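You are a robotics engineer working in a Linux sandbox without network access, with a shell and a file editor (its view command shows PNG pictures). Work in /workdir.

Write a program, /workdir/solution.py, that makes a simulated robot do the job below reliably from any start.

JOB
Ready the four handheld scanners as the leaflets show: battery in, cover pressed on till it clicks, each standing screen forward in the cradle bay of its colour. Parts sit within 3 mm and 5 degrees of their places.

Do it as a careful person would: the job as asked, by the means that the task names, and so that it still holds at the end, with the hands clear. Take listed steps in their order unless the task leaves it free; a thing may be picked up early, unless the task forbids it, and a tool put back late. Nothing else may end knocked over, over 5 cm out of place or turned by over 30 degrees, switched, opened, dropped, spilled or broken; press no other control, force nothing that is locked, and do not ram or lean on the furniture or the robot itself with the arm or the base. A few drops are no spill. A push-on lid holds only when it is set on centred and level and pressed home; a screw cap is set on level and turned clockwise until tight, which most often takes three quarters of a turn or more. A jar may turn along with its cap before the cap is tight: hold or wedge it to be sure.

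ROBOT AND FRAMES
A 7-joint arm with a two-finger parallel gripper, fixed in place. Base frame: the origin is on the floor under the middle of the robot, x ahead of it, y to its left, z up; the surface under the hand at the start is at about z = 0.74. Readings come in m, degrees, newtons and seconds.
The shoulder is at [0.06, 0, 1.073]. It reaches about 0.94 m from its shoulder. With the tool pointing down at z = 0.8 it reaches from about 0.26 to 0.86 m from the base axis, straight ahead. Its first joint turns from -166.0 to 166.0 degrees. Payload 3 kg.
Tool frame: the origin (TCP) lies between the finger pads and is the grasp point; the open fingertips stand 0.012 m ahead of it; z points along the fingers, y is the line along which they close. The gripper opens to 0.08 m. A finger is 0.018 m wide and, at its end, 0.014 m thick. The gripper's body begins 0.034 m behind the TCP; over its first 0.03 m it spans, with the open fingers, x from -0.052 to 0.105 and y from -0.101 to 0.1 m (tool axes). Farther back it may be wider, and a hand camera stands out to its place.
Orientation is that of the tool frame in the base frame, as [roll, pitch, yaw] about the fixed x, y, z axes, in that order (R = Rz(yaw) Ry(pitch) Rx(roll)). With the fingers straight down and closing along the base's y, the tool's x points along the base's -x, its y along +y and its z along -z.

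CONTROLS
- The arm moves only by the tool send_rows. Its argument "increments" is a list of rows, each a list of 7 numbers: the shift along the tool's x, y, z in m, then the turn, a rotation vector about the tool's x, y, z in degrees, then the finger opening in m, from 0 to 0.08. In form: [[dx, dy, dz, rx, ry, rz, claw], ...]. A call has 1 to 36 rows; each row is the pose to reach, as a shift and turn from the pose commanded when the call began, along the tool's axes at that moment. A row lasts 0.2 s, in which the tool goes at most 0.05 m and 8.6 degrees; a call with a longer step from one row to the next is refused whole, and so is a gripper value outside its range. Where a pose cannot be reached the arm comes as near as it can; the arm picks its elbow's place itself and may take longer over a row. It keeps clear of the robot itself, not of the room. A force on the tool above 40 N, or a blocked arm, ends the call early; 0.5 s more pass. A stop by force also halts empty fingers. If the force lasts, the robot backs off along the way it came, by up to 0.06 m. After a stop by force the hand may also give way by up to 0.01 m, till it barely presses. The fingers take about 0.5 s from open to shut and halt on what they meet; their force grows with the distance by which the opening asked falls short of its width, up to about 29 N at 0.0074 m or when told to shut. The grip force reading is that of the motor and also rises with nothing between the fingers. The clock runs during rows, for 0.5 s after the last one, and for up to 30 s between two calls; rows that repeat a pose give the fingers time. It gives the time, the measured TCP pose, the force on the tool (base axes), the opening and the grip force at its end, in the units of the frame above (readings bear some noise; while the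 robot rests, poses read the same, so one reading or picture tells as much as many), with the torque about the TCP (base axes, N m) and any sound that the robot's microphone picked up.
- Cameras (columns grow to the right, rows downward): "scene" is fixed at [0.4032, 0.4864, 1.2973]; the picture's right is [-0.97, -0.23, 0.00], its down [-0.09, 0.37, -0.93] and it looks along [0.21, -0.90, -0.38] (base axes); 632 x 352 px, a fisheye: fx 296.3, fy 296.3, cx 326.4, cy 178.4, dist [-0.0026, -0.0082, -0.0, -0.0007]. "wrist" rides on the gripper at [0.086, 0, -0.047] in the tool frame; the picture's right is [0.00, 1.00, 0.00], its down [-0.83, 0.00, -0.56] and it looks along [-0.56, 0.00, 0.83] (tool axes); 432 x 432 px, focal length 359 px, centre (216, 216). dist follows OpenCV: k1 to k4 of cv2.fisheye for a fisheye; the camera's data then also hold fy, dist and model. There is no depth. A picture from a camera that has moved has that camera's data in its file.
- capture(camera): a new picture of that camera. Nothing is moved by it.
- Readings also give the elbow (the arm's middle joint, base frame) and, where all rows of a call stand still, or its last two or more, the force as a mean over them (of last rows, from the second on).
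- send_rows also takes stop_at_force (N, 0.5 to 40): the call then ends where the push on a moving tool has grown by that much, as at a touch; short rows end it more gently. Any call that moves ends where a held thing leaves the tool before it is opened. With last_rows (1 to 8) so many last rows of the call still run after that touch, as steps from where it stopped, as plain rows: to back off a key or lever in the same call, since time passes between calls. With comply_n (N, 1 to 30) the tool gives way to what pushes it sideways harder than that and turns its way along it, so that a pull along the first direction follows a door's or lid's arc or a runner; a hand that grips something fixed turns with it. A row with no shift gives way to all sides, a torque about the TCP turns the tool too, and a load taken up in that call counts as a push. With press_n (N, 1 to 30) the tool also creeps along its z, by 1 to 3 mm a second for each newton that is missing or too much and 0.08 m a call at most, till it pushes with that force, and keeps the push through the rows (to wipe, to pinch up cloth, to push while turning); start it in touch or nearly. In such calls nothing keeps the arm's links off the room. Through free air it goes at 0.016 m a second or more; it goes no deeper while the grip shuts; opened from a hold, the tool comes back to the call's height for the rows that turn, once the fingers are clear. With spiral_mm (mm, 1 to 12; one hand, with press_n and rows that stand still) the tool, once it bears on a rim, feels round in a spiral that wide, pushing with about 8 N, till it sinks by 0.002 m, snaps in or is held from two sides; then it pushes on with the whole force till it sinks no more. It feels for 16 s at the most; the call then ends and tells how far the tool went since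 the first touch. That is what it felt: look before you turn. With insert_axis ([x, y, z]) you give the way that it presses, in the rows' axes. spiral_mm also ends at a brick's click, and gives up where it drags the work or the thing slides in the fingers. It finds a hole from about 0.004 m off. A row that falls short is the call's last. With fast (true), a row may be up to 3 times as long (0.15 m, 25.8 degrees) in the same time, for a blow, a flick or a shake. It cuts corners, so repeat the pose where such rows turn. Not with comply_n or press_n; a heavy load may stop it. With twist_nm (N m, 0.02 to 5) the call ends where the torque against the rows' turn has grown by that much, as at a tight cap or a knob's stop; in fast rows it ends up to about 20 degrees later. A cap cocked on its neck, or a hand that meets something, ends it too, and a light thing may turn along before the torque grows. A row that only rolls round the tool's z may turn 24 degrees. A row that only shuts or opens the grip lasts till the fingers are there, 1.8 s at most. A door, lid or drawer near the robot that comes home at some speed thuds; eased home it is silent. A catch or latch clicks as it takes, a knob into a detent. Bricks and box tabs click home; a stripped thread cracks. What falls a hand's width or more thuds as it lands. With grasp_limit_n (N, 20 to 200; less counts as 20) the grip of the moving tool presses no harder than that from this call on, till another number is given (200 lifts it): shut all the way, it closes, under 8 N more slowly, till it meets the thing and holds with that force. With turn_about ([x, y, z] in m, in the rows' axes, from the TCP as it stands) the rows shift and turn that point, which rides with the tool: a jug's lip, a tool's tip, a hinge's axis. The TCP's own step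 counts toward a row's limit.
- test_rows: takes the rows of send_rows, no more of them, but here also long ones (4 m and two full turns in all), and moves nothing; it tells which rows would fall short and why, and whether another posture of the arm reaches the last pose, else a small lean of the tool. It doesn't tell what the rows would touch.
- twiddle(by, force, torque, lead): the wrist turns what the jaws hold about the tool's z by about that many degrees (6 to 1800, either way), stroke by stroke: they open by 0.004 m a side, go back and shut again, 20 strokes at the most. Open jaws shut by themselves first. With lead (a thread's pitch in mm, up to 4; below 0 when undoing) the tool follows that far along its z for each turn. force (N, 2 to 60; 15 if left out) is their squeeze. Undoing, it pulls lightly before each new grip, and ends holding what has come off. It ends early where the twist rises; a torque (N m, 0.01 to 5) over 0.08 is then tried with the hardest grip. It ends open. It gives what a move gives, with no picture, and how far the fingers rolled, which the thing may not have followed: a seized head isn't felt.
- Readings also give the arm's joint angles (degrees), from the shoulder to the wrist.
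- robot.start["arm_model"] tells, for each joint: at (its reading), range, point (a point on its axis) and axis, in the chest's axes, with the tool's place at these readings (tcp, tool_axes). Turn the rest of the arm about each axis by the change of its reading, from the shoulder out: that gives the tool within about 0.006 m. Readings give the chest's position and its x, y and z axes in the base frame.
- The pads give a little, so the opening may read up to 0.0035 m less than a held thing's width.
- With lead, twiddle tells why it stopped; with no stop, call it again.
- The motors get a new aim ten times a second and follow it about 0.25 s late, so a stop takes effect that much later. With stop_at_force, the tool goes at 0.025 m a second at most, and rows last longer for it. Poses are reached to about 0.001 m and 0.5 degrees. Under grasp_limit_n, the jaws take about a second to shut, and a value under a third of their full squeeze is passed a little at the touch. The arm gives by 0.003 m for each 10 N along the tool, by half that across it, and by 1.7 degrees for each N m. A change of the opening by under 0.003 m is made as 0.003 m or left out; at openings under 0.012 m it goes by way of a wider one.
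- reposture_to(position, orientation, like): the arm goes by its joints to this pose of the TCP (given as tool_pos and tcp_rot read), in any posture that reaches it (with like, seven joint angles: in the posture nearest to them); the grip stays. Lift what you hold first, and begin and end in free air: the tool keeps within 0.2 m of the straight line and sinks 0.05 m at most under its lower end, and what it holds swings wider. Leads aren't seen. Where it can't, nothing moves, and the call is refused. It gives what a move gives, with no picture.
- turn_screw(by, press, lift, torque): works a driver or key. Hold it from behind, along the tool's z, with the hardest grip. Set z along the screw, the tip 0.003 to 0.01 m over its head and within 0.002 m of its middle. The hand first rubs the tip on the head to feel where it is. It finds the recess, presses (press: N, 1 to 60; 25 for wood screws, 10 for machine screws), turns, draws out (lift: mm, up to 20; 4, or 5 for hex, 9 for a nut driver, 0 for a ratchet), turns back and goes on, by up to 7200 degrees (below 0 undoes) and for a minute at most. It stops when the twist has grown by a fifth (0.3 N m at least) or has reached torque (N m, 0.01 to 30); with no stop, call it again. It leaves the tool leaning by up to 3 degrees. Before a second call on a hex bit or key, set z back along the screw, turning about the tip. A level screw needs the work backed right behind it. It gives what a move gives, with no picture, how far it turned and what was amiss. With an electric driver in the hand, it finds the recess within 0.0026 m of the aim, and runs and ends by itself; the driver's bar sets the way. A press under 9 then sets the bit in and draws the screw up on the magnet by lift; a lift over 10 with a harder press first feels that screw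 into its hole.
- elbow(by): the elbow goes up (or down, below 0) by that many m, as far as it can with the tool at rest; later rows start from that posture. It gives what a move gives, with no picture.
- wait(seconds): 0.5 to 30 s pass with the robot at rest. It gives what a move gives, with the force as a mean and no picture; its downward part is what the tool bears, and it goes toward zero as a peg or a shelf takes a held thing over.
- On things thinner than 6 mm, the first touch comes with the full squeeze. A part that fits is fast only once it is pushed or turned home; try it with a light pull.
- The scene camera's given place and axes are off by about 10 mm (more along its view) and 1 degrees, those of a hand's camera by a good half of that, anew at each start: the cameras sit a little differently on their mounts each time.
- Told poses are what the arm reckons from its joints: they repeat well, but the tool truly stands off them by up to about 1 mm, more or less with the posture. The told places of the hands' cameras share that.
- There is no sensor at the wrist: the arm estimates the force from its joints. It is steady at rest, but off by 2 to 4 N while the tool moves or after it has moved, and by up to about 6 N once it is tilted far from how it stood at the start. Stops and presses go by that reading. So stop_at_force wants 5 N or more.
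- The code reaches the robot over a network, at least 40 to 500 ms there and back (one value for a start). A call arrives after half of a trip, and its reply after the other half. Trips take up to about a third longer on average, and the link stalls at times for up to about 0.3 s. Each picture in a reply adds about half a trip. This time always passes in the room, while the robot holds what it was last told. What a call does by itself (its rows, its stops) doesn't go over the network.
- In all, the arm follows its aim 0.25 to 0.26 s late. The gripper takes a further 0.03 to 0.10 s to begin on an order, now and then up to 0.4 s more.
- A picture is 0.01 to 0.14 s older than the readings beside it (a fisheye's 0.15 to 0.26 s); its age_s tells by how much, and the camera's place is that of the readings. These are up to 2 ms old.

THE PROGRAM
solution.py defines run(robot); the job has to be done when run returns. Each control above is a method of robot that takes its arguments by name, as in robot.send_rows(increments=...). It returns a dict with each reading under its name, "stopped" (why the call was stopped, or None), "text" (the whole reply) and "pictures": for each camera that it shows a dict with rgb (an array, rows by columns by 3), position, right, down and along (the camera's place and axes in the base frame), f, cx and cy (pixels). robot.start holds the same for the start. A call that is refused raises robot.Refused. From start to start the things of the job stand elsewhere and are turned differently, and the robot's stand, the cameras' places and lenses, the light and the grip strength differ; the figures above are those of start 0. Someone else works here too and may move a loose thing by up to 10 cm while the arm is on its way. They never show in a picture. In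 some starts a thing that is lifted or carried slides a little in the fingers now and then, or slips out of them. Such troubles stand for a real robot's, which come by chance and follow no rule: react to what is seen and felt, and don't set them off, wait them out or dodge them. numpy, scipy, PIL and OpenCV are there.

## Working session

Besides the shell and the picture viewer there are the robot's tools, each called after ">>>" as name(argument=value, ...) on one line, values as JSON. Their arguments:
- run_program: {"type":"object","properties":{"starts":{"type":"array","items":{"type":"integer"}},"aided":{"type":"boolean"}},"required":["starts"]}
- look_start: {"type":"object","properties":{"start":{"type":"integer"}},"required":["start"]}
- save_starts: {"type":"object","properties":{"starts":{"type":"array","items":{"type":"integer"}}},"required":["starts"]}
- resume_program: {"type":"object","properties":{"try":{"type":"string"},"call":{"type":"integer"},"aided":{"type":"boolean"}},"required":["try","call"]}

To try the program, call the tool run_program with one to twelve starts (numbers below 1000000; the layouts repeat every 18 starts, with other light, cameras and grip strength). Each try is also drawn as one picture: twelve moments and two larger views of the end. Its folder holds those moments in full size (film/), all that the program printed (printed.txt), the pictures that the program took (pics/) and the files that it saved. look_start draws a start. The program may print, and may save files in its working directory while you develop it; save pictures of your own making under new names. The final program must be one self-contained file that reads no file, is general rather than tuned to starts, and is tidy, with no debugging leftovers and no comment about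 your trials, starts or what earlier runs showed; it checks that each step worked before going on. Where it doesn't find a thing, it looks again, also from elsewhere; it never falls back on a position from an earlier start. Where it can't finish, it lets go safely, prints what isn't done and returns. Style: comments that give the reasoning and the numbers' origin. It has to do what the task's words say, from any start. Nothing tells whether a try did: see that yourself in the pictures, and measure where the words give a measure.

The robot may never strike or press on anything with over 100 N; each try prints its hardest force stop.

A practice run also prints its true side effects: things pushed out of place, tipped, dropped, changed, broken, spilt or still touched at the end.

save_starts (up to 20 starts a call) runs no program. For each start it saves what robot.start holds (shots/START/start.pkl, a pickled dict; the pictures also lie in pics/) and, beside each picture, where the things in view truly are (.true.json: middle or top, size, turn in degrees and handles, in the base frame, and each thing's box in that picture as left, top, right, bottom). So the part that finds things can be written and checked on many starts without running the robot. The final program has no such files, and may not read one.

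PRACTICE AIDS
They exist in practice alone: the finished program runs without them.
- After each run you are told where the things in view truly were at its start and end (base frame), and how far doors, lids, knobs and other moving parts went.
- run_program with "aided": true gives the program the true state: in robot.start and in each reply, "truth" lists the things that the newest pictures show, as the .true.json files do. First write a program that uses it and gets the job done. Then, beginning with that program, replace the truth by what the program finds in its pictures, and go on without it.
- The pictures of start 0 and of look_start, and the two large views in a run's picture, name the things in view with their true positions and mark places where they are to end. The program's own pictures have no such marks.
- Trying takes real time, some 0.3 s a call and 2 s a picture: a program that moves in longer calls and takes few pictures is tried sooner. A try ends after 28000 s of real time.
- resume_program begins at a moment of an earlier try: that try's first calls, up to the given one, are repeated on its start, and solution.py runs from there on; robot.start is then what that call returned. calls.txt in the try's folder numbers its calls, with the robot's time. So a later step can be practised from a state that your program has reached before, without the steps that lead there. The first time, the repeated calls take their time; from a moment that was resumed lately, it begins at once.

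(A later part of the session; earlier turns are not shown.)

```bash
cd /workdir; cat src/p7_plan.py; sed -n 1,250p src/p8_job.py
```

```text
# ------------------------------------------------------------------------------------ planning

LOOK_BACK = 0.08      # from this far back along the fingers, the grasp point is mid-picture
HOVER = 0.042         # above its berth, a scanner's tail is 12 mm above the bay's mouth
CRUISE = 0.058        # whatever is carried clears the cradle's 46 mm
# Fingertips above a thing's underside. On a battery they must end above the well's rim (8 mm).
TIP_HEIGHT = {"battery": 0.0095, "cover": 0.0025, "scanner": 0.0015}
PIVOT_X = 0.052       # a scanner is held here to swing down; its head then clears the palm by 10 mm
HANG_SHORT = 27       # the pads' friction stops that swing about this far short of upright
LEAN_SPARE = 5        # the hand can dock it leaning more than need be, but not less

Grip = namedtuple("Grip", "aim opening width in_hand")
# The grip that a hanging scanner is brought back to when it is laid down on its screen.
LAID = Grip(np.zeros(5), WIDE, 2 * HALF["scanner"][1], frame((-PIVOT_X, 0, 0.005), 180 * X))


def grips(thing, pose, axes=(1,), slides=(0,), pitches=(0,), skews=(0,), lifts=(0,)):
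    """Ways to take a thing, as (awkwardness, Grip).

    The fingers close along its x or y axis, slid along the other by a share of its length. They
    may lean to reach farther, stand askew (closing turns the thing square) and hold it higher up.
    """
    for axis, side in product(axes, (-1, 1)):
        width = 2 * thing.half[axis]
        if abs(pose[2, axis]) > 0.5 or width > 0.07:
            continue
        yaw = bearing(side * pose[:3, axis]) - 90
        along = pose[:3, 1 - axis] * min(thing.half[1 - axis] - 0.012, PIVOT_X)
        for slide, pitch, lift in product(slides, pitches, lifts):
            lean = np.radians(abs(pitch))
            low = TIP_HEIGHT[thing.kind] + lift + FINGERTIP * np.cos(lean) + 0.009 * np.sin(lean)
            aim = np.array([*(pose[:3, 3] + slide * along + (low - thing.half[2]) * Z), yaw, pitch])
            in_hand = inv(tool_pose(aim)) @ pose
            for skew, play in product(skews, (0.007, 0.0025)):
                opening = width / np.cos(np.radians(skew)) + 0.0003 * abs(skew) + 2 * play
                cost = abs(pitch) / 15 + abs(skew) / 6 + abs(slide) + (axis != 1) / 2 + lift * 100
                yield cost, Grip(aim + [0, 0, 0, skew, 0], min(opening, WIDE), width, in_hand)


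def hanging(pitch):
    """A scanner's pose in the hand, if it is upright when the hand has this pitch.

    It swings about the pads' edge and not their middle, which shifts it by about 10 mm each way.
    """
    pose = frame((0.01, 0, PIVOT_X + 0.009))
    pose[:3, :3] = np.transpose([-Z, -Y, -X])
    return frame(turn=pitch * Y) @ pose


class Planner:
    """Chooses grips, places and routes that the arm reaches without touching anything else."""

    def __init__(self, bench, arm):
        self.bench, self.arm = bench, arm

    def room(self, aims, opening, boxes, load=None):
        """The least clearance of the hand and its load (points) at these aims; -1 out of reach."""
        if not all(reachable(aim) for aim in aims):
            return -1
        points = hand_points(opening)
        points = points if load is None else np.concatenate([points, load])
        return min(self.bench.clearance(carry(tool_pose(aim), points), boxes) for aim in aims)

    def effort(self, aim):
        """Small costs for the way there, and for a wrist far from the middle of its range."""
        turn = polar(aim)[3]
        return (np.linalg.norm(aim[:2] - self.arm.aim[:2]) + abs(turn - 30) / 400
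                + abs(turn - polar(self.arm.aim)[3]) / 300)

    def best_grip(self, options, boxes, least_room=0.0, then=lambda grip: []):
        """The least awkward grip, preferring 6 mm of room; then(grip) lists the aims to follow."""
        best, best_cost = None, np.inf
        options = [(cost + self.effort(grip.aim), grip) for cost, grip in options]
        for cost, grip in sorted(options, key=lambda option: option[0]):
            if cost >= best_cost:
                break
            room = self.room([grip.aim], grip.opening, boxes)
            if room >= least_room:
                way = [backed(grip.aim, back) for back in (0.02, 0.045, LOOK_BACK)] + then(grip)
                room = min(room, self.room(way, grip.opening, boxes))
            cost += max(0.006 - room, 0) / 0.002
            if room >= least_room and cost < best_cost:
                best, best_cost = grip, cost
        return best

    def plain_grip(self, part, pose=None):
        """Straight down across the middle of a part: the only grip that is used for fitting it."""
        pose = part.pose if pose is None else pose
        if angle(pose[:3, 2], Z) > 3:
            return None
        return self.best_grip(grips(part, pose), self.bench.boxes([part]) + part.boxes(pose), 0.001)

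    def any_grip(self, thing):
        """Any grip that will do for moving a thing to a better place."""
        lifts = {"battery": (-0.006, 0), "cover": (0,), "scanner": (0.003, 0.009)}[thing.kind]
        options = grips(thing, thing.pose, (0, 1), (0, -0.5, 0.5, -0.95, 0.95),
                        (0, -10, 10, -18, 18, -26, -33, -40), (0, -10, 10, -20, 20), lifts)
        return self.best_grip(options, self.bench.boxes())

    def seat_aim(self, scanner, kind, in_hand, pose=None):
        """The aim that seats a part, held like this, on the scanner, either end forward."""
        pose = scanner.pose if pose is None else pose
        boxes = self.bench.boxes([scanner])
        aims = [aim_for(pose @ SEAT[kind] @ frame(turn=turn * Z), in_hand) for turn in (0, 180)]
        aims = [aim for aim in aims if reachable(aim, 0.004) and self.room(
            [aim, raised(aim, LOOK_BACK)], 2 * HALF[kind][1] + 0.012, boxes) > 0.002]
        return min(aims, key=self.effort, default=None)

    def dock_pitch(self, scanner):
        """The lean of the hand that reaches over this scanner's bay, with some to spare."""
        berth = self.bench.berth(scanner)
        above = [*carry(berth, np.array([0.06, 0, 0.01])), bearing(berth[:3, 2])]
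        return LEAN_SPARE + next((pitch for pitch in range(25)
                                  if all(reachable(raised(np.array(above + [pitch]), up), 0.004)
                                         for up in (0, HOVER))), 25)

    def dock_aim(self, scanner, in_hand):
        """The aim that stands a scanner, held like this, in its bay."""
        aim = aim_for(self.bench.berth(scanner), in_hand)
        way = [aim, raised(aim, HOVER)]
        fits = self.room(way, 2 * scanner.half[1] + 0.012, self.bench.boxes()) > 0
        return aim if fits and all(reachable(aim, 0.002) for aim in way) else None

    def swing(self, scanner, grip, up_to=60):
        """The aims that raise a scanner by its head to this slope, its tail staying where it is.

        The hand leans as it rises, so that the scanner ends at the angle that its bay calls for.
        """
        tail = grip.in_hand[:3, 0] * -1
        way = tool_pose(grip.aim)[:3, :3] @ tail
        # With the camera at the head end the fingertips swing forward, else backward.
        lean = self.dock_pitch(scanner) - np.sign(tail[0]) * HANG_SHORT
        aims = []
        for slope in range(12, up_to + 1, 12):
            arm = np.interp(slope, (0, 60), (PIVOT_X, hanging(0)[2, 3])) + scanner.half[0]
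            shift = arm * ((1 - np.cos(np.radians(slope))) * way + np.sin(np.radians(slope)) * Z)
            aims.append(grip.aim + [*shift, 0, lean * min(slope / 60, 1)])
        return aims + [raised(aims[-1], 0.012)]

    def head_grip(self, scanner, pose=None, others=()):
        """A grip near the head from which the scanner swings down with its screen to the camera."""
        pose = scanner.pose if pose is None else pose
        options = [(cost, grip) for cost, grip in grips(scanner, pose, slides=(-1, 1))
                   if inv(grip.in_hand)[0, 3] > 0 and grip.in_hand[1, 1] < 0
                   and abs(pose[2, 2]) > 0.99]
        boxes = self.bench.boxes([scanner]) + list(others)
        return self.best_grip(options, boxes, 0.003, lambda grip: self.swing(scanner, grip))

    def resting_aim(self, pose, in_hand):
        """The aim that brings the held thing down to this pose, or the fingertips to the table."""
        aim = aim_for(pose, in_hand)
        tips = carry(tool_pose(aim), hand_points(WIDE))[:, 2].min()
        return raised(aim, max(self.bench.camera.table + 0.002 - tips, 0))

    def clear_patch(self, thing, grip, suits):
        """The aim for setting the held thing down near the robot, well clear of the rest."""
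        boxes, opening = self.bench.boxes(), grip.width + 0.012
        flat = resting(thing, level(tool_pose(grip.aim) @ grip.in_hand), self.bench.camera.table)
        flat[:2, 3] = 0
        facing = bearing(flat[:3, 1]) - 90
        start = self.resting_aim(flat, grip.in_hand)
        options = []
        for radius, azimuth, turn in product(np.arange(0.38, 0.65, 0.04), range(-90, 135, 4),
                                             range(0, 360, 45)):
            x, y = from_polar(radius, azimuth, 0)[:2]
            if self.bench.depth_inland(np.array([x, y])) > thing.half[0] + 0.04:
                move = frame((x, y, 0), (azimuth + turn - facing) * Z)
                aim = np.r_[carry(move, start[:3]), start[3] + azimuth + turn - facing, start[4]]
                options.append((self.effort(aim) + 2 * abs(radius - 0.52), move @ flat, aim))
        options.sort(key=lambda option: option[0])
        outside = shell(-thing.half, thing.half, 0.015) * [1, 1, 0.5]
        for wanted, margin in ((suits, 0.03), (suits, 0.012), (None, 0.02), (None, 0.006)):
            for _, pose, aim in options:
                if (reachable(aim) and self.bench.clearance(carry(pose, outside), boxes) > margin
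                        and self.room([aim, raised(aim, CRUISE)], opening, boxes) > 0.004
                        and (not wanted or wanted(pose))):
                    return aim
        return None

    def route(self, goal, load):
        """Aims that lead to the goal: up, across and down, drawn in or higher where needed."""
        here, boxes = self.arm.aim, self.bench.boxes()
        opening = max(self.arm.opening, self.arm.claw)
        points = hand_points(opening) if load is None else np.r_[hand_points(opening), load]
        depth = max(aim[2] - carry(tool_pose(aim), points)[:, 2].min() for aim in (here, goal))
        for extra, radius in product((0, 0.04, 0.12, 0.16), (1, 0.64, 0.54, 0.44)):
            top = self.bench.camera.table + CRUISE + depth + extra
            first, last = (raised(aim, max(top - aim[2], 0)) for aim in (here, goal))
            inner = [from_polar(radius, *polar(aim)[1:]) for aim in (first, last)
                     if polar(aim)[0] > radius]
            way = [first, *inner, last]
            between_them = [aim for a, b in zip(way, way[1:]) for aim in between(a, b, 0.025, 10)]
            if self.room(between_them[:-1] or [last], opening, boxes, load) > 0.004:
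                way = [here, *way, goal]
                return [b for a, b in zip(way, way[1:-1]) if np.abs(a - b).max() > 0.001] + [goal]
        return None


# ------------------------------------------------------------------------------------- the job

# Rings of survey views, as (radius, height above the table, pitch): the whole table, then its
# near part from steeply above, then its far part from closer by.
RINGS = ((0.41, 0.30, 0), (0.37, 0.28, -22), (0.55, 0.22, -5))
# Calibration views of one scanner, as (wrist turn, pitch, distance).
ROUND_VIEWS = ((-80, -10, 0.2), (-20, 18, 0.22), (0, -28, 0.19), (60, 0, 0.17), (100, -25, 0.24),
               (160, 0, 0.2))
TOUCH = 7             # N; the arm's force reading wanders by up to 4 N on the move
PINCH = 5.3           # N; half of this bears a scanner, but lets it slide as it swings
TRIES = 6             # at each step of each scanner


class Job:
    def __init__(self, robot):
        self.arm, self.bench = Arm(robot), Bench()
        self.plan = Planner(self.bench, self.arm)
        self.camera = self.bench.camera
        self.held = self.grip = self.in_hand = None
        self.azimuths = []        # those in which there is table
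        self.charted = []         # the views from which the table is mapped

    # ---- moving

    def load(self):
        """Points on the held thing, in tool axes."""
        if self.held is None:
            return None
        return np.concatenate([carry(pose, shell(-half, half, 0.02))
                               for pose, half in self.held.boxes(self.in_hand)])

    def check_hold(self):
        # The pads give, so the opening reads up to 3.5 mm less than the width that is held.
        if self.held and (self.arm.opening < self.grip.width - 0.005
                          or self.arm.reply["finger_force"] < 2):
            thing, self.held = self.held, None
            thing.pose, thing.held, thing.lost = self.arm.tool @ self.in_hand, False, True
            raise Setback(f"the {thing.name} slipped out of the fingers")

    def move(self, aims, **how):
        """A move through free air: any stop is a setback."""
        stopped = self.arm.follow(aims, **how)
        self.check_hold()
        if stopped:
            raise Setback(stopped)

    def settle(self, aim, within=0.0009):
        """Go on to the aim if the hand is off it by more than the arm's own scatter."""
        for _ in range(2):
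            if self.arm.miss(aim) > within:
                self.move([aim])
        if self.arm.miss(aim) > max(within, 0.004):
            self.arm.unwind(self.camera.table + 0.28)
            raise Setback("the arm does not get to its aim")

    def travel(self, goal, within=0.003):
        self.arm.lift_elbow()
        way = self.plan.route(goal, self.load())
        if way is None:
            raise Setback("there is no clear way for the hand")
        self.move(way)
        self.settle(goal, within)

    def lower(self, aim, force=TOUCH, step=0.005):
        """Go to the aim, or till a touch. Gives by how much the hand ends above the aim."""
        for again in (False, True):       # a false touch does not come again in the same place
            if again:
                self.move([raised(self.arm.aim, 0.002)])
            stopped = self.arm.follow([aim], step=step, stop_at_force=force)
            self.check_hold()
            if not stopped or self.arm.aim[2] - aim[2] < 0.006:
                break
        return self.arm.aim[2] - aim[2]

    def let_go(self, play=0.006):
        """Open just enough, and draw back along the fingers."""
        thing, self.held = self.held, None
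        thing.pose, thing.held = self.arm.tool @ self.in_hand, False
        self.arm.grip(self.grip.width + 2 * play)
        self.move([backed(self.arm.aim, LOOK_BACK)])

    # ---- looking

    def look(self):
        picture = self.arm.robot.capture(camera="wrist")["pictures"]["wrist"]
        held = self.held.boxes(self.arm.tool @ self.in_hand, 0.002) if self.held else []
        return View(picture, self.arm.tool, self.arm.opening, self.camera, held)

    def view_from(self, aim):
        self.travel(aim, 0.01)
        return self.look()

    def sweep(self):
        """The first ring of views, both ways from where the hand is till the table ends."""
        radius, height, pitch = RINGS[0]
        start = 20 * np.clip(round(polar(self.arm.aim)[1] / 20), -4, 4)
        first = self.arm.robot.start["pictures"]["wrist"]["rgb"]
        self.camera.white, views = table_colour([first]), {}
        for way in (20, -20) if start > 20 else (-20, 20):
            for azimuth in np.arange(start + way * bool(views), np.sign(way) * SWING, way):
                aim = from_polar(radius, azimuth, self.camera.table + height, 0, pitch)
                view = self.view_from(aim)
                share = view.layer("table").mean()
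                if share > 0.3 or azimuth == start:
                    views[azimuth] = view
                if share < 0.4 and azimuth != start:
                    break
        self.azimuths = sorted(views)
        return list(views.values())

    def ring(self, radius, height, pitch):
        azimuths = self.azimuths
        if polar(self.arm.aim)[1] > np.mean(azimuths):
            azimuths = azimuths[::-1]
        aims = [from_polar(radius, azimuth, self.camera.table + height, 0, pitch)
                for azimuth in azimuths]
        return [self.view_from(aim) for aim in aims
                if self.plan.room([aim], WIDE, self.bench.boxes()) > 0.01]

    def look_at(self, point, distance, pitches=(-12, 5, -28)):
        """A view with the point in its middle, from the robot's side if that can be had."""
        azimuth = polar(np.r_[point, 0, 0])[1]
        for turn, pitch in product((0, 40, -40, 90, 180), pitches):
            aim = viewpoint(point, azimuth + turn, pitch, distance)
            if self.plan.room([aim], WIDE, self.bench.boxes(), self.load()) > 0.01:
                return self.view_from(aim)
        raise Setback("there is no place to look from")

    def get_bearings(self):
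        """Find the scanners and the cradle, calibrate the camera, then find everything anew."""
        bench, views = self.bench, self.sweep()
        bench.forget()
        for ring in (None, *RINGS[1:]):
            views += self.ring(*ring) if ring else []
            bench.find_scanners(views)
            bench.find_cradle(views)
            if not bench.cradle.lost:
                break
        else:
            raise Setback("the cradle is not to be seen")
        bench.chart(views)
        self.calibrate()
        # Only a view of the whole row rules out a fit that is one bay off.
        views.append(self.look_at(carry(bench.cradle.pose, np.array([-0.03, 0, 0.02])), 0.4))
        bench.forget()
        bench.find_scanners(views)
        bench.find_cradle(views[-1:])
        bench.chart(views)
        bench.find_parts(views)
        bench.chart(views)
        self.charted = views

    def calibrate(self):
        """The camera sits some 5 mm off its told place, and the well has under 1 mm of play."""
        bench = self.bench
        for scanner in sorted((scanner for scanner in bench.scanners if not scanner.lost),
                              key=lambda s: abs(polar(aim_of(s.pose))[0] - 0.5)):
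            top = scanner.pose[:3, 3] + scanner.half[2] * Z
            azimuth, others, matches = polar(aim_of(scanner.pose))[1], bench.boxes([scanner]), []
            for turn, pitch, distance in ROUND_VIEWS:
                aim = viewpoint(top, azimuth + turn, pitch, distance)
                if self.plan.room([aim], WIDE, bench.boxes()) > 0.015:
                    _, match = search(self.view_from(aim), scanner, [scanner.pose], table_shifts(6),
                                      ANYHOW, others)
                    if match and match.quality > GOOD:
                        matches.append(match)
            if len(matches) >= 4 and calibrate(self.camera, scanner, matches, others):
                return
        raise Setback("the camera could not be calibrated")

    def seek(self, places=()):
        """Look for whatever is missing: first where things were last, then all over the table."""
        bench = self.bench
        for point in places:
            if bench.missing():
                views = [self.look_at(np.r_[point[:2], self.camera.table], 0.34)]
                bench.absorb(views)
                bench.find_fallen_parts(views)
        for ring in (RINGS[1], RINGS[0], RINGS[2]):
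            if bench.missing():
                views = self.ring(*ring)
                self.charted += views
                bench.chart(self.charted)
                bench.absorb(views)
                if places:
                    bench.find_fallen_parts(views)

    # ---- taking and setting down

    def reach_for(self, thing, choose):
        """Bring the open fingers round a thing, after a last look: it may have been moved."""
        self.set_down()
        for looks in range(5):
            grip = choose()
            if grip is None:
                raise Setback(f"there is no way to take the {thing.name}")
            above = backed(grip.aim, LOOK_BACK)
            if looks and self.arm.miss(above) < 0.015:
                break
            self.arm.claw = WIDE
            self.travel(above, 0.01)
            self.bench.absorb([self.look()], thing)
            if thing.lost:
                raise Setback(f"the {thing.name} is no longer where it was")
        else:
            raise Setback(f"the {thing.name} does not keep still")
        self.arm.claw = grip.opening
        self.move([above])
        if self.lower(grip.aim) > 0.003:
            raise Setback(f"the fingers met something beside the {thing.name}")
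        self.settle(grip.aim, 0.0015)
        return grip

    def close_on(self, thing, grip, claw=0.0):
        self.arm.grip(claw)
        if abs(self.arm.opening - grip.width) > 0.0035:
            self.arm.grip(grip.opening)
            thing.lost = True
            raise Setback(f"the fingers did not get the {thing.name}")
        self.held, self.grip, self.in_hand = thing, grip, grip.in_hand
        thing.held = thing.handled = True

    def take(self, thing, choose):
        self.close_on(thing, self.reach_for(thing, choose))
        self.move([raised(self.arm.aim, CRUISE)], step=0.02)

    def set_down(self, suits=None):
        """Put whatever is held on a clear patch of table, one that suits if there is any."""
        thing, plan, way = self.held, self.plan, None
        if thing is None:
            return
        # A scanner would topple from its tail. The swing is undone, the table turning it back.
        hangs = thing.kind == "scanner" and abs(self.in_hand[2, 0]) > 0.7
        grip = LAID if hangs else self.grip
        suits = suits or hangs and (lambda pose: plan.head_grip(thing, pose))
        for _ in range(4):
            aim = plan.clear_patch(thing, grip, suits)
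            if aim is None:
                raise Setback(f"there is no room to set the {thing.name} down")
            looked = way is not None
            way = plan.swing(thing, grip._replace(aim=aim), 84) if hangs else [raised(aim, CRUISE)]
            if looked and self.arm.miss(way[-1]) < 0.015:
                break
            self.travel(way[-1])
            self.bench.absorb([self.look()])
        if hangs:
            self.move(way[::-1], step=0.01, turn=4)
        self.lower(aim, 15 if hangs else TOUCH)
        self.in_hand = grip.in_hand
        self.let_go()
```

```bash
cd /workdir; sed -n 250,580p src/p8_job.py; cat dev.py
```

```text
        self.let_go()
        thing.pose = resting(thing, level(thing.pose), self.camera.table)
        self.bench.absorb([self.look()], thing)

    def shift(self, thing, suits):
        """Move a thing that is too far, hemmed in or turned the wrong way to a better place."""
        self.take(thing, lambda: self.plan.any_grip(thing))
        self.set_down(suits)

    # ---- battery and cover

    def measure_part(self, view):
        """Measure how the held part sits in the fingers: it may have slid.

        Too little of it shows to tell a tilt. If it is too dark to make out, it is taken not to
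        have moved; the height at which it touches down will tell otherwise.
        """
        part, tool, best = self.held, view.tool, -1
        for guess in [frame(x * X) @ self.in_hand for x in (0, -0.004, 0.004, -0.008, 0.008)]:
            pose, match = refine(view, part, tool @ guess, SLID, (), tool[:3, :3])
            in_hand = inv(tool) @ pose
            # The pads centre it, so a fit to one side has caught a wrong edge.
            if abs(in_hand[1, 3]) < 0.0015 and match.share() > 0.4 and match.quality > best + 0.15:
                self.in_hand, best = in_hand, match.quality
        view.held = part.boxes(tool @ self.in_hand, 0.002)

    def holds_squarely(self, kind):
        """Whether the hand has such a part, in a hold that lets it be seated."""
        if self.held is None or self.held.kind != kind or self.grip.width != 2 * HALF[kind][1]:
            return False
        x, _, z = carry(inv(self.in_hand), FINGERTIP * Z)
        tips = z + HALF[kind][2] - TIP_HEIGHT[kind]      # how much higher than they should be
        return angle(self.in_hand[:3, 2], -Z) < 4 and abs(x) < 0.01 and -0.003 < tips < 0.005

    def fetch(self, kind):
        """Take a loose part by the plain grip, moving it within reach first if need be."""
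        plan = self.plan
        self.set_down()
        for _ in range(3):
            parts = sorted(self.bench.loose(kind), key=lambda part: polar(aim_of(part.pose))[0])
            # One that has landed on something else is in the way, and so goes first.
            parts = [part for part in parts if part.pose[2, 3] > self.camera.table + 0.012] or parts
            part = next((part for part in parts if plan.plain_grip(part)), None)
            if part:
                return self.take(part, lambda: plan.plain_grip(part))
            part = next((part for part in parts if plan.any_grip(part)), None)
            if part:
                self.shift(part, lambda pose: plan.plain_grip(part, pose))
        raise Setback(f"no {kind} can be reached")

    def measure_scanner(self, view, scanner, boxes):
        """Measure a scanner from close by. Its height is left free, as the arm's is 1 mm off."""
        pose, match = refine(view, scanner, scanner.pose, self.camera.lying,
                             self.bench.boxes([scanner]) + boxes)
        # From very close the hand may hide all but the lengthwise edges.
        same = gap(pose, scanner.pose) < 0.003 and (match.quality if match.seen > 0.35
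                                                    else match.share()) > FAIR
        if not same and match.quality < GOOD:
            scanner.lost = True
            raise Setback(f"the {scanner.name} is no longer where it was")
        scanner.pose = pose

    def line_up(self, scanner, part):
        """Hover over the seat, and steer by pictures that show both the part and the scanner."""
        for looks in range(4):
            aim = self.plan.seat_aim(scanner, part.kind, self.in_hand)
            if aim is None:
                raise Setback(f"the {scanner.name} cannot be reached")
            # From any lower, the part's edge would be lost in its own shadow.
            if looks and self.arm.miss(raised(aim, 0.04)) < 0.004:
                break
            self.travel(raised(aim, 0.04))
            view = self.look()
            self.measure_part(view)
            if not self.holds_squarely(part.kind):
                raise Setback(f"the {part.name} has slid in the fingers")
            self.measure_scanner(view, scanner, view.held)
        self.move([raised(aim, 0.016)], step=0.015)       # 7 mm above the first touch
        self.settle(raised(aim, 0.016))
        return aim

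    def seat(self, scanner, part):
        """Lower the held part onto its seat. Tells whether it went home."""
        aim = self.line_up(scanner, part)
        # A part that has caught on the rim stays 8 mm up; a cover rests 1.5 mm up till pressed.
        if self.lower(raised(aim, -0.002), step=0.003) < 0.0065:
            view = self.look()
            self.measure_scanner(view, scanner, view.held)
            off = inv(scanner.pose @ SEAT[part.kind]) @ self.arm.tool @ self.in_hand
            if np.hypot(*off[:2, 3]) < 0.004 and (part.kind == "battery" or self.click()):
                return True
        self.move([raised(self.arm.aim, 0.025)], step=0.01)
        return False

    def fit(self, scanner, kind):
        """Put a battery into a scanner, or click a cover onto it, and see that it sits."""
        plan = self.plan
        nominal = inv(tool_pose([0, 0, 0.01, 0, 0]))
        if plan.seat_aim(scanner, kind, nominal) is None:
            self.shift(scanner, lambda pose: plan.head_grip(scanner, pose, self.full_row(scanner)))
        if not self.holds_squarely(kind):
            self.fetch(kind)
        part = self.held
        if not (self.seat(scanner, part) or self.seat(scanner, part)):
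            self.set_down()       # a fresh grip undoes any slide that the pictures did not show
            raise Setback(f"the {kind} does not go onto the {scanner.name}")
        self.let_go()
        self.check_seat(scanner, part)
        self.bench.parts.remove(part)
        scanner.fitted.append(kind)
        scanner.redraw()

    def click(self):
        """Press the held cover, harder each time, till its catch is heard."""
        for force in (0, 16, 23, 30):
            if force:
                self.arm.send([self.arm.aim] * 7, press_n=force)
            if any(sound in self.arm.reply["text"] for sound in ("snap", "click")):
                self.arm.send([self.arm.aim])    # ease off, or the fingers would sink on opening
                return True
        return False

    def check_seat(self, scanner, part):
        """See that the part sits as it should. If not, it counts as a loose one again."""
        view = self.look()
        try:
            self.measure_scanner(view, scanner, part.boxes(scanner.pose @ SEAT[part.kind], 0.001))
        except Setback:
            return        # moved since, with the part: it will be looked for with the part on
        seat = scanner.pose @ SEAT[part.kind]
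        part.pose, match = refine(view, part, seat, (0.002, 0.002, 0.002, 2, 2, 2),
                                  [(scanner.pose, scanner.half - 0.0005)])
        askew, unseen = gap(part.pose, seat) > 0.003 or tilt(part.pose) > 5, match.quality < FAIR
        # A black cover may be hard to make out, but its click outweighs a poor picture.
        if (askew and match.quality > GOOD) if part.kind == "cover" else (askew or unseen):
            part.lost = unseen
            raise Setback(f"the {part.kind} does not sit right on the {scanner.name}")

    # ---- the cradle

    def full_row(self, scanner):
        """The boxes that the other scanners will fill once they stand in their bays."""
        return [box for other in self.bench.scanners if other is not scanner
                for box in other.boxes(self.bench.berth(other))]

    def make_way(self, scanner):
        """Move a scanner if it cannot be raised where it lies, now or when the others stand."""
        def suits(pose):
            return self.plan.head_grip(scanner, pose, self.full_row(scanner))

        self.set_down()
        if not scanner.lost and not suits(scanner.pose):
            self.shift(scanner, suits)
        if scanner.lost:
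            raise Setback(f"the {scanner.name} is not where it was put")

    def pinch(self):
        """Hold the scanner so lightly that it can swing. The grip goes in steps of about 3 N."""
        for short in np.arange(0.0004, 0.003, 0.0003):
            self.arm.grip(self.grip.width + 0.004)   # the fingers make no move under 3 mm
            self.arm.grip(self.grip.width - short)
            if self.arm.reply["finger_force"] > PINCH:
                break

    def measure_hang(self, view):
        """Measure how the scanner hangs in the fingers. Gives the pitch that sets it upright."""
        scanner, tool, axes = self.held, view.tool, view.tool[:3, :3]
        pose, match = refine(view, scanner, tool @ self.in_hand, SWUNG, (), axes)
        if match.quality < GOOD:
            # Beyond these angles its screen would be seen edge on, and fit any line.
            guesses = [tool @ hanging(pitch) for pitch in range(-28, 41, 4)]
            shifts = grid(range(-6, 7), [0], range(-5, 7)) * 0.002 @ axes.T
            other, rival = search(view, scanner, guesses, shifts, SWUNG, (), axes)
            if rival and rival.quality > match.quality:
                pose, match = other, rival
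        # Its sides may be lost against what is behind it, but not the frame of its screen.
        if match.quality < FAIR and match.share(match.points["painted"]) < 0.9:
            raise Setback(f"the {scanner.name} cannot be made out in the fingers")
        self.in_hand = inv(tool) @ pose
        view.held = scanner.boxes(pose, 0.002)
        return bearing(-self.in_hand[2::-2, 0])

    def raise_up(self, scanner):
        """Take a scanner near its head, and let it swing down between the pads."""
        grip = self.reach_for(scanner, lambda: self.plan.head_grip(scanner))
        self.close_on(scanner, grip)
        self.pinch()
        way, wanted = self.plan.swing(scanner, grip), self.plan.dock_pitch(scanner)
        self.in_hand = hanging(wanted)
        try:
            self.arm.send([aim for a, b in zip([self.arm.aim, *way], way)
                           for aim in between(a, b, 0.012, 4)] + [way[-1]] * 2)
            self.check_hold()
            for again in (True, True, False):
                pitch = self.measure_hang(self.look())
                # Upright on the spot: a wrist that has passed through straight must return so.
                self.lean(pitch)
                holds = [frame(turn=spare * Y) @ self.in_hand for spare in (-2, 2)]
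                if not again or all(self.plan.dock_aim(scanner, h) is not None for h in holds):
                    break
                self.turn_on_tail(wanted)
        finally:
            if self.held:
                self.arm.grip(0)

    def turn_on_tail(self, pitch):
        """Stand the loosely held scanner on the table, which keeps it upright as the hand leans."""
        pose = self.arm.tool @ self.in_hand
        # Going 2 mm too far, and 3 mm more on the way, only slides it deeper between the pads.
        down = raised(self.arm.aim, -gap(resting(self.held, pose, self.camera.table), pose) - 0.002)
        leant = raised(np.r_[down[:4], pitch], -0.003)
        self.move([down, leant, raised(leant, 0.015)], step=0.004, turn=2.5)
        self.in_hand = hanging(pitch)

    def lean(self, pitch):
        """Change the hand's pitch where it is, rising as far as that needs."""
        for rise in (0.012, 0.03, 0.06, 0.1):
            start = raised(self.arm.aim, rise)
            end = np.r_[start[:4], pitch]
            if self.plan.room(between(start, end, 1, 6), self.arm.opening, self.bench.boxes(),
                              self.load()) > 0.004:
                return self.move([start, end], turn=5)
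        raise Setback("there is no room to lean the hand")

    def dock(self, scanner):
        """Stand a scanner in its bay, and see that it stands right."""
        bench, cradle = self.bench, self.bench.cradle
        if scanner.docked:        # it slipped, but into its place
            return
        self.make_way(scanner)
        self.raise_up(scanner)
        for _ in range(3):
            for looks in range(4):
                aim = self.plan.dock_aim(scanner, self.in_hand)
                if aim is None:
                    raise Setback(f"the {scanner.name} hangs at the wrong angle for its bay")
                if looks and self.arm.miss(raised(aim, HOVER)) < 0.002:
                    break
                self.travel(raised(aim, HOVER))
                view = self.look()
                self.measure_hang(view)
                pose, match = refine(view, cradle, cradle.pose, (0.002, 0.002, 0, 0, 0, 0.2),
                                     bench.boxes([cradle]) + view.held)
                if match.quality > GOOD and len(match.points) > 30:
                    cradle.pose = pose
            self.settle(raised(aim, HOVER))
            if self.lower(raised(aim, -0.003), force=10, step=0.004) < 0.007:
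                break
            self.move([raised(aim, HOVER)], step=0.01)
        else:
            raise Setback(f"the {scanner.name} does not go into its bay")
        self.let_go()
        if not bench.in_berth(scanner, self.look()):
            scanner.lost = True
            raise Setback(f"the {scanner.name} does not stand right in its bay")

    # ---- the whole

    def recover(self):
        """After a setback: get clear, and find what has gone astray."""
        self.arm.follow([raised(self.arm.aim, max(0, self.camera.table + 0.1 - self.arm.aim[2]))],
                        step=0.02)
        self.check_hold()
        places = [thing.pose[:3, 3] for thing in self.bench.scanners
                  if thing.lost and thing.pose is not None]
        if self.charted:
            self.seek(places or [self.arm.aim[:3]])

    def attempt(self, step, *arguments):
        """Carry out a step, recovering from setbacks. Tells whether it was done."""
        for tries in range(TRIES):
            try:
                if tries:
                    self.recover()
                if not any(isinstance(thing, Thing) and thing.lost for thing in arguments):
                    step(*arguments)
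                    return True
            except Setback as setback:
                print(f"Setback: {setback}.")
        return False

    def work(self):
        scanners = self.bench.scanners
        self.attempt(self.seek)
        for kind, before in (("battery", []), ("cover", ["battery"])):
            for scanner in scanners:
                if scanner.fitted == before:
                    self.attempt(self.fit, scanner, kind)
        ready = [scanner for scanner in scanners if "cover" in scanner.fitted]
        for scanner in ready:
            self.attempt(self.make_way, scanner)
        for scanner in ready:
            self.attempt(self.dock, scanner)

    def stand_back(self):
        """End with empty fingers, well clear of everything, and see that the row still stands."""
        bench = self.bench
        with suppress(Setback):
            self.set_down()
        with suppress(Setback):
            if self.held:         # with no clear patch to be had, it goes on whatever is below
                self.lower(np.r_[self.arm.aim[:2], self.camera.table, self.arm.aim[3:]])
                self.let_go()
        standing = [scanner for scanner in bench.scanners if scanner.docked]
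        if standing:
            view = self.look_at(carry(bench.cradle.pose, 0.11 * Z), 0.4, (20, 5))
            for scanner in standing:
                bench.in_berth(scanner, view)

    def report(self):
        for scanner in self.bench.scanners:
            undone = [f"no {kind}" for kind in SEAT if kind not in scanner.fitted]
            undone += [] if scanner.docked else ["not in its bay"]
            if undone:
                print(f"Not done: the {scanner.name} ({', '.join(undone)}).")


def run(robot):
    job = Job(robot)
    if job.attempt(job.get_bearings):
        job.work()
    job.attempt(job.stand_back)
    job.report()

# ===== development logging =====
import pickle as _pk, time as _tm, os as _os
_LOG=open('log.txt','w'); _T={'truth':{},'n':0,'calls':0,'cpu':_tm.process_time()}
def L(*a):
    _LOG.write(' '.join(str(x) for x in a).replace('np.float64','')+'\n'); _LOG.flush()
def _r(x,k=1,m=1000): return np.round(np.array(x,float)*m,k).tolist()
def _show(T): return _r(T[:3,3]),_r(Rotation.from_matrix(T[:3,:3]).as_euler('xyz',degrees=True),1,1)
_STD=('time','tool_pos','tcp_rot','wrist_force','moment','opening','finger_force','joint angles','elbow','chest position','chest axes',"joints allow a turn about the tool's z of")
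class _R:
    def __init__(s,r): s._r=r; s.start=r.start; s.Refused=r.Refused
    def __getattr__(s,n):
        def f(**k):
            rep=getattr(s._r,n)(**k); _T['calls']+=1
            if n!='capture': _T.setdefault('all',[]).append((n,k,{a:b for a,b in rep.items() if a not in('pictures','truth')}))
            if n=='capture': _T['cap']=rep
            else:
                extra=[l for l in rep['text'].split('\n') if l.split(':')[0] not in _STD]
                L('   c%d'%_T['calls'],n[:4],len(k.get('increments',[])),{a:b for a,b in k.items() if a!='increments'} or '','t',rep['time'],_r(rep['tool_pos']),'F',rep['wrist_force'],'o',rep['opening'],rep['finger_force'],'q',np.round(rep['joint angles']).astype(int).tolist(),extra or '')
            return rep
        return f
_look=Job.look
def look(s):
    v=_look(s); _T['n']+=1; cap=_T['cap']
    cap['last']={k:x for k,x in s.arm.reply.items() if k not in('pictures','truth')}
    cap['state']=dict(camera=dict(vars(s.camera)),held=s.held and s.held.name,in_hand=s.in_hand,things=[(t.kind,t.colour,t.pose,list(t.fitted),t.lost,t.docked) for t in [s.bench.cradle,*s.bench.scanners,*s.bench.parts]])
    _pk.dump(cap,open('v%03d.pkl'%_T['n'],'wb')); L('  LOOK v%03d'%_T['n'],'c%d'%_T['calls']); _moved(s,cap); return v
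Job.look=look
def _moved(s,cap):
    """say when the truth differs from the belief: moved things and slides"""
    ts=cap.get('truth') or []
    if not ts: return
    if s.held:
        p=s.arm.tool@s.in_hand; key={'battery':'blue','cover':'cover'}.get(s.held.kind,s.held.colour)
        c=[t for t in ts if key in t['name']]
        if c:
            t=min(c,key=lambda t:np.linalg.norm(p[:3,3]-t['centre'])); d=s.arm.tool[:3,:3].T@(np.array(t['centre'])-p[:3,3]); dt=t['tilt']-angle(p[:3,2],Z)
            if np.linalg.norm(d)>0.003 or abs(dt)>2.5: L('  ?? HELD',s.held.name,'truly off by',_r(d),'tilt %.0f vs %.0f'%(t['tilt'],angle(p[:3,2],Z)))
def _truth(pose):
    ts=_T['cap'].get('truth') or []
    if not ts: return ''
    t=min(ts,key=lambda t:np.linalg.norm(pose[:3,3]-t['centre'])); return 'T',t['name'][:9],_r(pose[:3,3]-t['centre']),t.get('yaw'),t.get('tilt')
_refine=refine
def refine(view,thing,start,leeway,*a,**k):
    p,m=_refine(view,thing,start,leeway,*a,**k)
    import sys
    who=sys._getframe(1).f_code.co_name
    if who not in('search','<listcomp>','measure_part') and not (who=='contradicted' and m.quality>0.85 and gap(p,start)<0.003):
        L('    fit',who,thing.name,'q %.2f seen %.2f'%(m.quality,m.seen),'d',_show(inv(start)@p),_truth(p))
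    return p,m
def _wrap(cls,name,after=None):
    f=getattr(cls,name)
    def g(s,*a,**k):
        L(name.upper(),*[x.name if isinstance(x,Thing) else x for x in a if isinstance(x,(Thing,str))],'cpu %.0f'%(_tm.process_time()-_T['cpu']))
        try: r=f(s,*a,**k)
        except Setback as e:
            if not getattr(e,'told',0): L('!! SETBACK',e); e.told=1
            raise
        if after: L('  ->',name,after(s,r))
        return r
    setattr(cls,name,g)
for _n in('fit','fetch','shift','set_down','dock','raise_up','recover','check_seat','line_up','turn_on_tail'): _wrap(Job,_n)
_wrap(Job,'calibrate',lambda s,r:(_show(s.camera.error),s.camera.table))
_wrap(Job,'get_bearings',lambda s,r:(s.bench.missing(),_show(s.bench.cradle.pose),s.bench.bays))
_wrap(Job,'seek',lambda s,r:s.bench.missing())
_wrap(Job,'reach_for',lambda s,r:(_r(polar(r.aim),3,1),r.opening,r.width))
for _n in('measure_part','measure_hang'): _wrap(Job,_n,lambda s,r:(True,_show(s.in_hand),0))
_lower=Job.lower
def lower(s,aim,*a,**k):
    r=_lower(s,aim,*a,**k); L('  -> lower',_r(s.arm.aim[:3]-aim[:3]),_r([wrap(s.arm.aim[3]-aim[3]),s.arm.aim[4]-aim[4]],2,1)); return r
Job.lower=lower
_run=run
def run(robot):
    try: _run(_R(robot))
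    finally: _pk.dump(_T.get('all'),open('calls.pkl','wb'))
    L('END cpu %.0f'%(_tm.process_time()-_T['cpu']))
```

```bash
cd /workdir; cat tmp/hunt.py; cat tmp/cases.py; cat off.py ed.py tmp/show.py; cat col.py inj.py
```

```text
__name__='x'; exec(open('/workdir/tmp/cases.py').read())
def skin(thing):
    """Points spread over the faces: places, normals and colours."""
    half=thing.half; at=[]; normal=[]
    for axis,side in product(range(3),(-1,1)):
        axes=[np.linspace(0.003-h,h-0.003,int(h/(0.009 if thing.kind=='scanner' else 0.007))+1) if i!=axis else [side*h] for i,h in enumerate(half)]
        p=grid(*axes); at.append(p); normal.append(np.tile(side*np.eye(3)[axis],(len(p),1)))
    at,normal=np.concatenate(at),np.concatenate(normal); colours=np.full(len(at),thing.colour,'U6')
    if thing.kind=='scanner':
        colours[(at[:,0]>HEAD_X)|(normal[:,2]<0)&(at[:,0]<GLASS_X+GLASS_HALF[0])&(np.abs(at[:,1])<GLASS_HALF[1])]='black'
        top=thing.fitted[-1] if thing.fitted else None
        over=(normal[:,2]>0)&(np.abs(at[:,:2]-[WELL_X,0])<HALF[top or 'battery'][:2]).all(1)
        colours[over]=PAINT_OF.get(top,'black')
        if top: at[over,2]=SEAT[top][2,3]+HALF[top][2]
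    return at,normal,colours
def heights(b):
    floor=np.full((len(PLAN_AXIS),)*2,b.camera.table,np.float32)
    for pose,half in b.boxes(grow=-0.002):
        p=carry(pose,shell(-half,half,0.003)); c=np.round((p[:,:2]-PLAN_AXIS[0])/CELL).astype(int)
        np.maximum.at(floor,tuple(c.T),p[:,2])
    return floor
def candidates(b,model,views,point,rng):
    at,normal,colours=skin(model); floor=heights(b); at=at.astype(np.float32); normal=normal.astype(np.float32)
    def score(turns,places):
        R=turns.as_matrix().astype(np.float32); pts=(R@at.T).transpose(0,2,1)+places[:,None].astype(np.float32)
        c=np.clip(np.round((pts[...,:2]-PLAN_AXIS[0])/CELL).astype(int),0,len(PLAN_AXIS)-1)
        rise=(floor[c[...,0],c[...,1]]-pts[...,2]).max(1); places[:,2]+=rise; pts[...,2]+=rise[:,None]
        tot=0; wsum=0
        for v in views:
            look=np.einsum('nji,nj->ni',R,v.eye-places); w=np.maximum(look@normal.T,0)
            px=v.project(pts); inside=((px>0)&(px<431)).all(2); w=w*inside
            val=np.clip(v.read_own(colours,px.transpose(1,0,2)).T,0,0.8)
            tot=tot+(w*val).sum(1)/(np.maximum(look@normal.T,0).sum(1))
        return tot/len(views)
    n=12000; turns=Rotation.random(n,rng); places=point+rng.uniform(-0.18,0.18,(n,3))
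    for k in (1,1,.7,.7,.5,.5,.35,.25,.15,.1):
        s=score(turns,places); R=turns.as_matrix()
        key=np.c_[np.round(places[:,:2]/0.05),np.round(0.7*np.abs(R[:,2,2])*1.4)]
        if model.kind=='scanner': key=np.c_[np.round(places[:,:2]/0.06),np.round(0.8*R[:,:,0]),np.round(0.8*R[:,2,2])]
        order=np.argsort(-s); best=order[np.sort(np.unique(key[order],axis=0,return_index=True)[1])][:40]
        out=[(s[i],frame(places[i],turns[i].as_rotvec(degrees=True))) for i in best]
        idx=np.repeat(best,60); jit=rng.normal(size=(len(idx),6))*k*rng.random((len(idx),1)); jit[::60]=0
        turns=Rotation.from_rotvec(jit[:,3:]*30,degrees=True)*turns[idx]; places=places[idx]+jit[:,:3]*0.018
    return out
def joint(views,thing,start,boxes,leeway=ANYHOW):
    twist=np.zeros(6); I=np.eye(3)
    for reach in (7,4,2.5,2.5):
        ms=[Match(v,thing,nudge(start,twist,I),reach,boxes) for v in views]
        twist=least_misfit(lambda t:np.concatenate([m.misfit(nudge(start,t,I)) for m in ms]),np.concatenate([m.weight for m in ms]),leeway,twist,reach/4)
    pose=nudge(start,twist,I); ms=[Match(v,thing,pose,2.5,boxes) for v in views]
    return pose,ms
def merit(ms): return sum(m.quality*m.seen for m in ms)/max(sum(m.seen for m in ms),1.5)
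if len(sys.argv)>1:
    cs=cases(); sel=[int(a) for a in sys.argv[2:]] or [i for i,c in enumerate(cs) if sys.argv[1] in c[1]]
    for i in sel:
        views,b,m,ts=load(cs[i])
        if not ts: continue
        t0=time.time(); cand=candidates(b,m,views,cs[i][3],np.random.default_rng(0)); t1=time.time()
        def near(p): return min(ts,key=lambda t:np.linalg.norm(p[:3,3]-t['centre']))
        def err(p):
            t=near(p); a=angle(p[:3,2],Z); dt=a-t['tilt']
            if m.kind!='scanner': dt=min(dt,180-a-t['tilt'],key=abs)
            return '%4.1f mm %4.0f deg'%(np.linalg.norm(p[:3,3]-t['centre'])*1000,dt)
        fits=[]
        for k,(s,p) in enumerate(cand[:16]):
            q,ms=joint(views,m,p,b.boxes(grow=-0.001)); fits.append((merit(ms),k,s,q,p))
        fits.sort(key=lambda f:-f[0]); f=fits[0]
        wrong=[g[0] for g in fits if np.linalg.norm(g[3][:3,3]-near(g[3])['centre'])>0.008]
        print('%2d %s tilt %3d'%(i,m.name[:7],near(f[3])['tilt']),'merit %.2f rank %2d s %.2f'%f[:3],err(f[4]),'->',err(f[3]),'best wrong %.2f'%max(wrong,default=0),'%.0f+%.0fs'%(t1-t0,time.time()-t1),flush=True)
exec(open('/workdir/off.py').read())
import re
def cases(pat='runs/019_*'):
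    out=[]
    for r in sorted(glob.glob(pat)):
        for l in open(r+'/log.txt'):
            if l.startswith('CASE'):
                w=l.split(); i=w.index('at'); out.append((r,w[1],[int(x) for x in w[2:i]],np.array(w[i+1:],float)))
    return out
def load(case):
    r,tag,ns,point=case; vs=[loadstate(r+'/v%03d.pkl'%n) for n in ns]; b=vs[0][1]; views=[v for v,_ in vs]
    for v in views: v.camera=b.camera
    key={'battery':'blue battery','cover':'cover'}.get(tag,tag.split('_')[0]+' hand')
    ts={tuple(t['centre']):t for v in views for t in v.truth if key in t['name']}
    known=[x.pose[:3,3] for x in b.things()]+[(s.pose@SEAT[k])[:3,3] for s in b.scanners if not s.lost for k in s.fitted]
    ts=[t for t in ts.values() if '_' in tag or min(np.linalg.norm(k-t['centre']) for k in known)>0.008]
    ts.sort(key=lambda t:np.linalg.norm(point[:2]-t['centre'][:2]))
    model=[s for s in b.scanners if s.colour==tag.split('_')[0]][0] if '_' in tag else Thing(tag)
    return views,b,model,ts
if __name__=='__main__' and len(sys.argv)==1:
    import collections; C=collections.defaultdict(list)
    for i,c in enumerate(cases()):
        views,b,m,ts=load(c); t=ts[0] if ts else None
        C[m.kind].append('%d:%s'%(i,'-' if not t else '%d/%d/%d'%(np.linalg.norm(c[3][:2]-t['centre'][:2])*1000,t['centre'][2]*1000-740,t['tilt'])))
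    for k,v in C.items(): print(k,' '.join(v))
import pickle,glob,time,sys,numpy as np,cv2
exec(''.join(open(f).read() for f in sorted(glob.glob('/workdir/src/p[0-9]*.py'))))
def loadview(f,cam):
    d=pickle.load(open(f,'rb')); l=d['last']; T=frame(l['tool_pos']); T[:3,:3]=Rotation.from_euler('xyz',l['tcp_rot'],degrees=True).as_matrix()
    v=View(d['pictures']['wrist'],T,l['opening'],cam); v.truth=d.get('truth'); v.d=d; v.name=f.split('/')[-1][:-4]; return v
def cam0():
    c=Camera(); c.error=frame(np.array([-4.75,-1.47,-3.39])/1000,np.degrees(np.array([-6.8,.5,-7.9])/1000)); c.table=0.7412; c.doubt=0.001
    c.white=table_colour([loadview('runs/004_start0/s0.pkl',c).rgb]); return c
def draw(v,matches,sc=1.5,txt=''):
    im=cv2.resize(v.rgb[:,:,::-1].astype(np.uint8),None,fx=sc,fy=sc,interpolation=cv2.INTER_CUBIC)
    for m in matches:
        for p,w,o in zip(m.pixels,m.weight,m.offset):
            cv2.circle(im,tuple(((p+.5)*sc-.5).round().astype(int)),1,(0,255,0) if w>.5 and abs(o)<1.2 else (255,0,255),-1)
    im=np.ascontiguousarray(im[::-1,::-1]); cv2.putText(im,getattr(v,'name','')+' '+txt,(3,14),0,.45,(0,255,255),1); return im
def sheet(ims,cols,out='tmp/a.png'):
    ims=list(ims)
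    while len(ims)%cols: ims.append(ims[0]*0)
    cv2.imwrite(out,np.vstack([np.hstack(ims[i:i+cols]) for i in range(0,len(ims),cols)]))
def show(T): return np.round(T[:3,3]*1000,1).tolist(),np.round(Rotation.from_matrix(T[:3,:3]).as_euler('xyz',degrees=True),1).tolist()
def loadstate(f):
    """view with the camera and things as the program had them"""
    d=pickle.load(open(f,'rb')); st=d['state']; c=Camera(); vars(c).update(st['camera'])
    v=loadview(f,c); b=Bench(); b.camera=c; b.scanners=[]; b.parts=[]
    for kind,col,pose,fitted,lost,docked in st['things']:
        t=Thing(kind,col if kind=='scanner' else None,pose); t.fitted=list(fitted); t.lost=lost; t.docked=docked; t.redraw()
        if kind=='cradle': b.cradle=t
        elif kind=='scanner': b.scanners.append(t)
        else: b.parts.append(t)
    v.in_hand=st['in_hand']; v.heldname=st['held']
    return v,b
def sub(f,a,b):
    f='/workdir/'+f; s=open(f).read(); assert s.count(a)==1,(f,a,s.count(a)); open(f,'w').write(s.replace(a,b))
def between(f,a,z,b):
    """replace from the start of a up to the start of z"""
    f='/workdir/'+f; s=open(f).read(); assert s.count(a)==1,(f,a,s.count(a)); i=s.index(a); j=s.index(z,i+1) if z else len(s)
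    open(f,'w').write(s[:i]+b+s[j:])
P1,P2,P3,P4,P5,P6,P7,P8=['src/'+n+'.py' for n in 'p1_head p2_things p3_see p4_find p5_arm p6_bench p7_plan p8_job'.split()]
exec(open('/workdir/off.py').read())
# show.py scale cols run/view ... : believed things drawn, truth of odd things listed
ims=[]
for a in sys.argv[3:]:
    v,b=loadstate('runs/'+a+'.pkl'); ms=[]
    for t in b.things():
        if t.kind!='cradle' and t.name!=v.heldname:
            try: ms.append(Match(v,t,t.pose,2.5,b.boxes([t])))
            except Exception as e: print(e)
    print(a,[(t['name'][:14],np.round(np.array(t['centre'])*1000).astype(int).tolist(),t.get('yaw'),t['tilt']) for t in v.truth if t['tilt']>2 or ('cover' in t['name'] and abs(t['centre'][2]-.746)>.002 and abs(t['centre'][2]-.770)>.002)])
    v.name=a; ims.append(draw(v,ms,float(sys.argv[1])))
sheet(ims,int(sys.argv[2]))
# ===== data collection (development only) =====
import random as _rnd
def _views(s,point,dist,tag):
    s.arm.claw=WIDE; n=[]
    s.arm.follow([raised(s.arm.aim,max(0,s.camera.table+0.2-s.arm.aim[2]))],step=0.02)
    az=polar(np.r_[point,0,0])[1]
    for turn,pitch in ((0,-25),(-75,-5),(75,-5),(170,-10)):
        for p2 in (pitch,pitch+12,pitch-15):
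            aim=viewpoint(point,az+turn,p2,dist)
            if s.plan.room([aim],WIDE,s.bench.boxes())>0.01:
                s.view_from(aim); n.append(_T['n']); break
    L('CASE',tag,*n,'at',*np.round(point,4))
def _drop(s,goal):
    th=s.held; s.travel(goal,0.02); s.arm.grip(s.grip.width+0.006); s.arm.grip(0)
    s.held=None; th.held=False; th.lost=True; s.bench.parts=[p for p in s.bench.parts if not p.lost]
    _views(s,np.r_[s.arm.aim[:2],s.camera.table+0.02],0.36 if th.kind=='scanner' else 0.3,th.name.replace(' ','_'))
def work(s):
    b=s.bench; _rnd.seed(int(s.arm.robot.start['pictures']['wrist']['rgb'].astype(int).sum()))
    s.attempt(s.seek); sc=list(b.scanners); _rnd.shuffle(sc); A,B,C,D=sc
    s.attempt(s.fit,A,'battery'); s.attempt(s.fit,B,'battery'); s.attempt(s.fit,A,'cover')
    for kind,near,x in (('cover',B,0.03),('battery',C,0.05),('battery',D,0.05),('cover',C,-0.06),('cover',D,-0.06)):
        try:
            s.fetch(kind)
            p=carry(near.pose,np.array([x+_rnd.uniform(-.025,.025),_rnd.choice((-1,1))*_rnd.uniform(0.012,0.045),0]))
            aim=np.r_[p[:2],s.arm.aim[2]+0.005,polar(np.r_[p,0,0])[1]+_rnd.uniform(-70,110),0]
            _drop(s,aim)
        except Setback as e:
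            L('skip',e)
            if s.held: s.attempt(s.set_down)
    for S in (A,B):
        try:
            s.make_way(S); s.raise_up(S)
            aim=s.plan.dock_aim(S,s.in_hand); aim=raised(aim,HOVER); f=_rnd.uniform(0.1,0.85)
            here=s.arm.aim; goal=from_polar(*(polar(here)*(1-f)+polar(aim)*f)); goal[2]=aim[2]
            _drop(s,goal)
        except Setback as e:
            L('skip',e)
            if s.held: s.attempt(s.set_down)
Job.work=work
# ===== fault injection (development only) =====
import random as _rnd
_J={}
_init=Job.__init__
def __init(s,robot):
    _init(s,robot); _J['job']=s; _rnd.seed(int(abs(robot.start['pictures']['wrist']['rgb'].astype(int).sum()))); _J['n']={'battery':0,'cover':0,'scanner':0}
Job.__init__=__init
_move=Job.move
def move(s,aims,**how):
    import sys
    who=sys._getframe(1).f_code.co_name
    if s.held and who=='travel' and _J['n'][s.held.kind]<(2 if s.held.kind=='scanner' else 1) and _rnd.random()<(0.45 if s.held.kind=='scanner' else 0.4):
        _J['n'][s.held.kind]+=1
        path=[a for p,q in zip([s.arm.aim,*aims],aims) for a in between(p,q,0.035,7)]
        k=_rnd.randint(1,len(path)); L('!! INJECT drop',s.held.name,k,'of',len(path))
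        s.arm.send(path[:k]); claw=s.arm.claw; s.arm.grip(s.grip.width+0.006); s.arm.grip(0); s.check_hold()
    return _move(s,aims,**how)
Job.move=move
```

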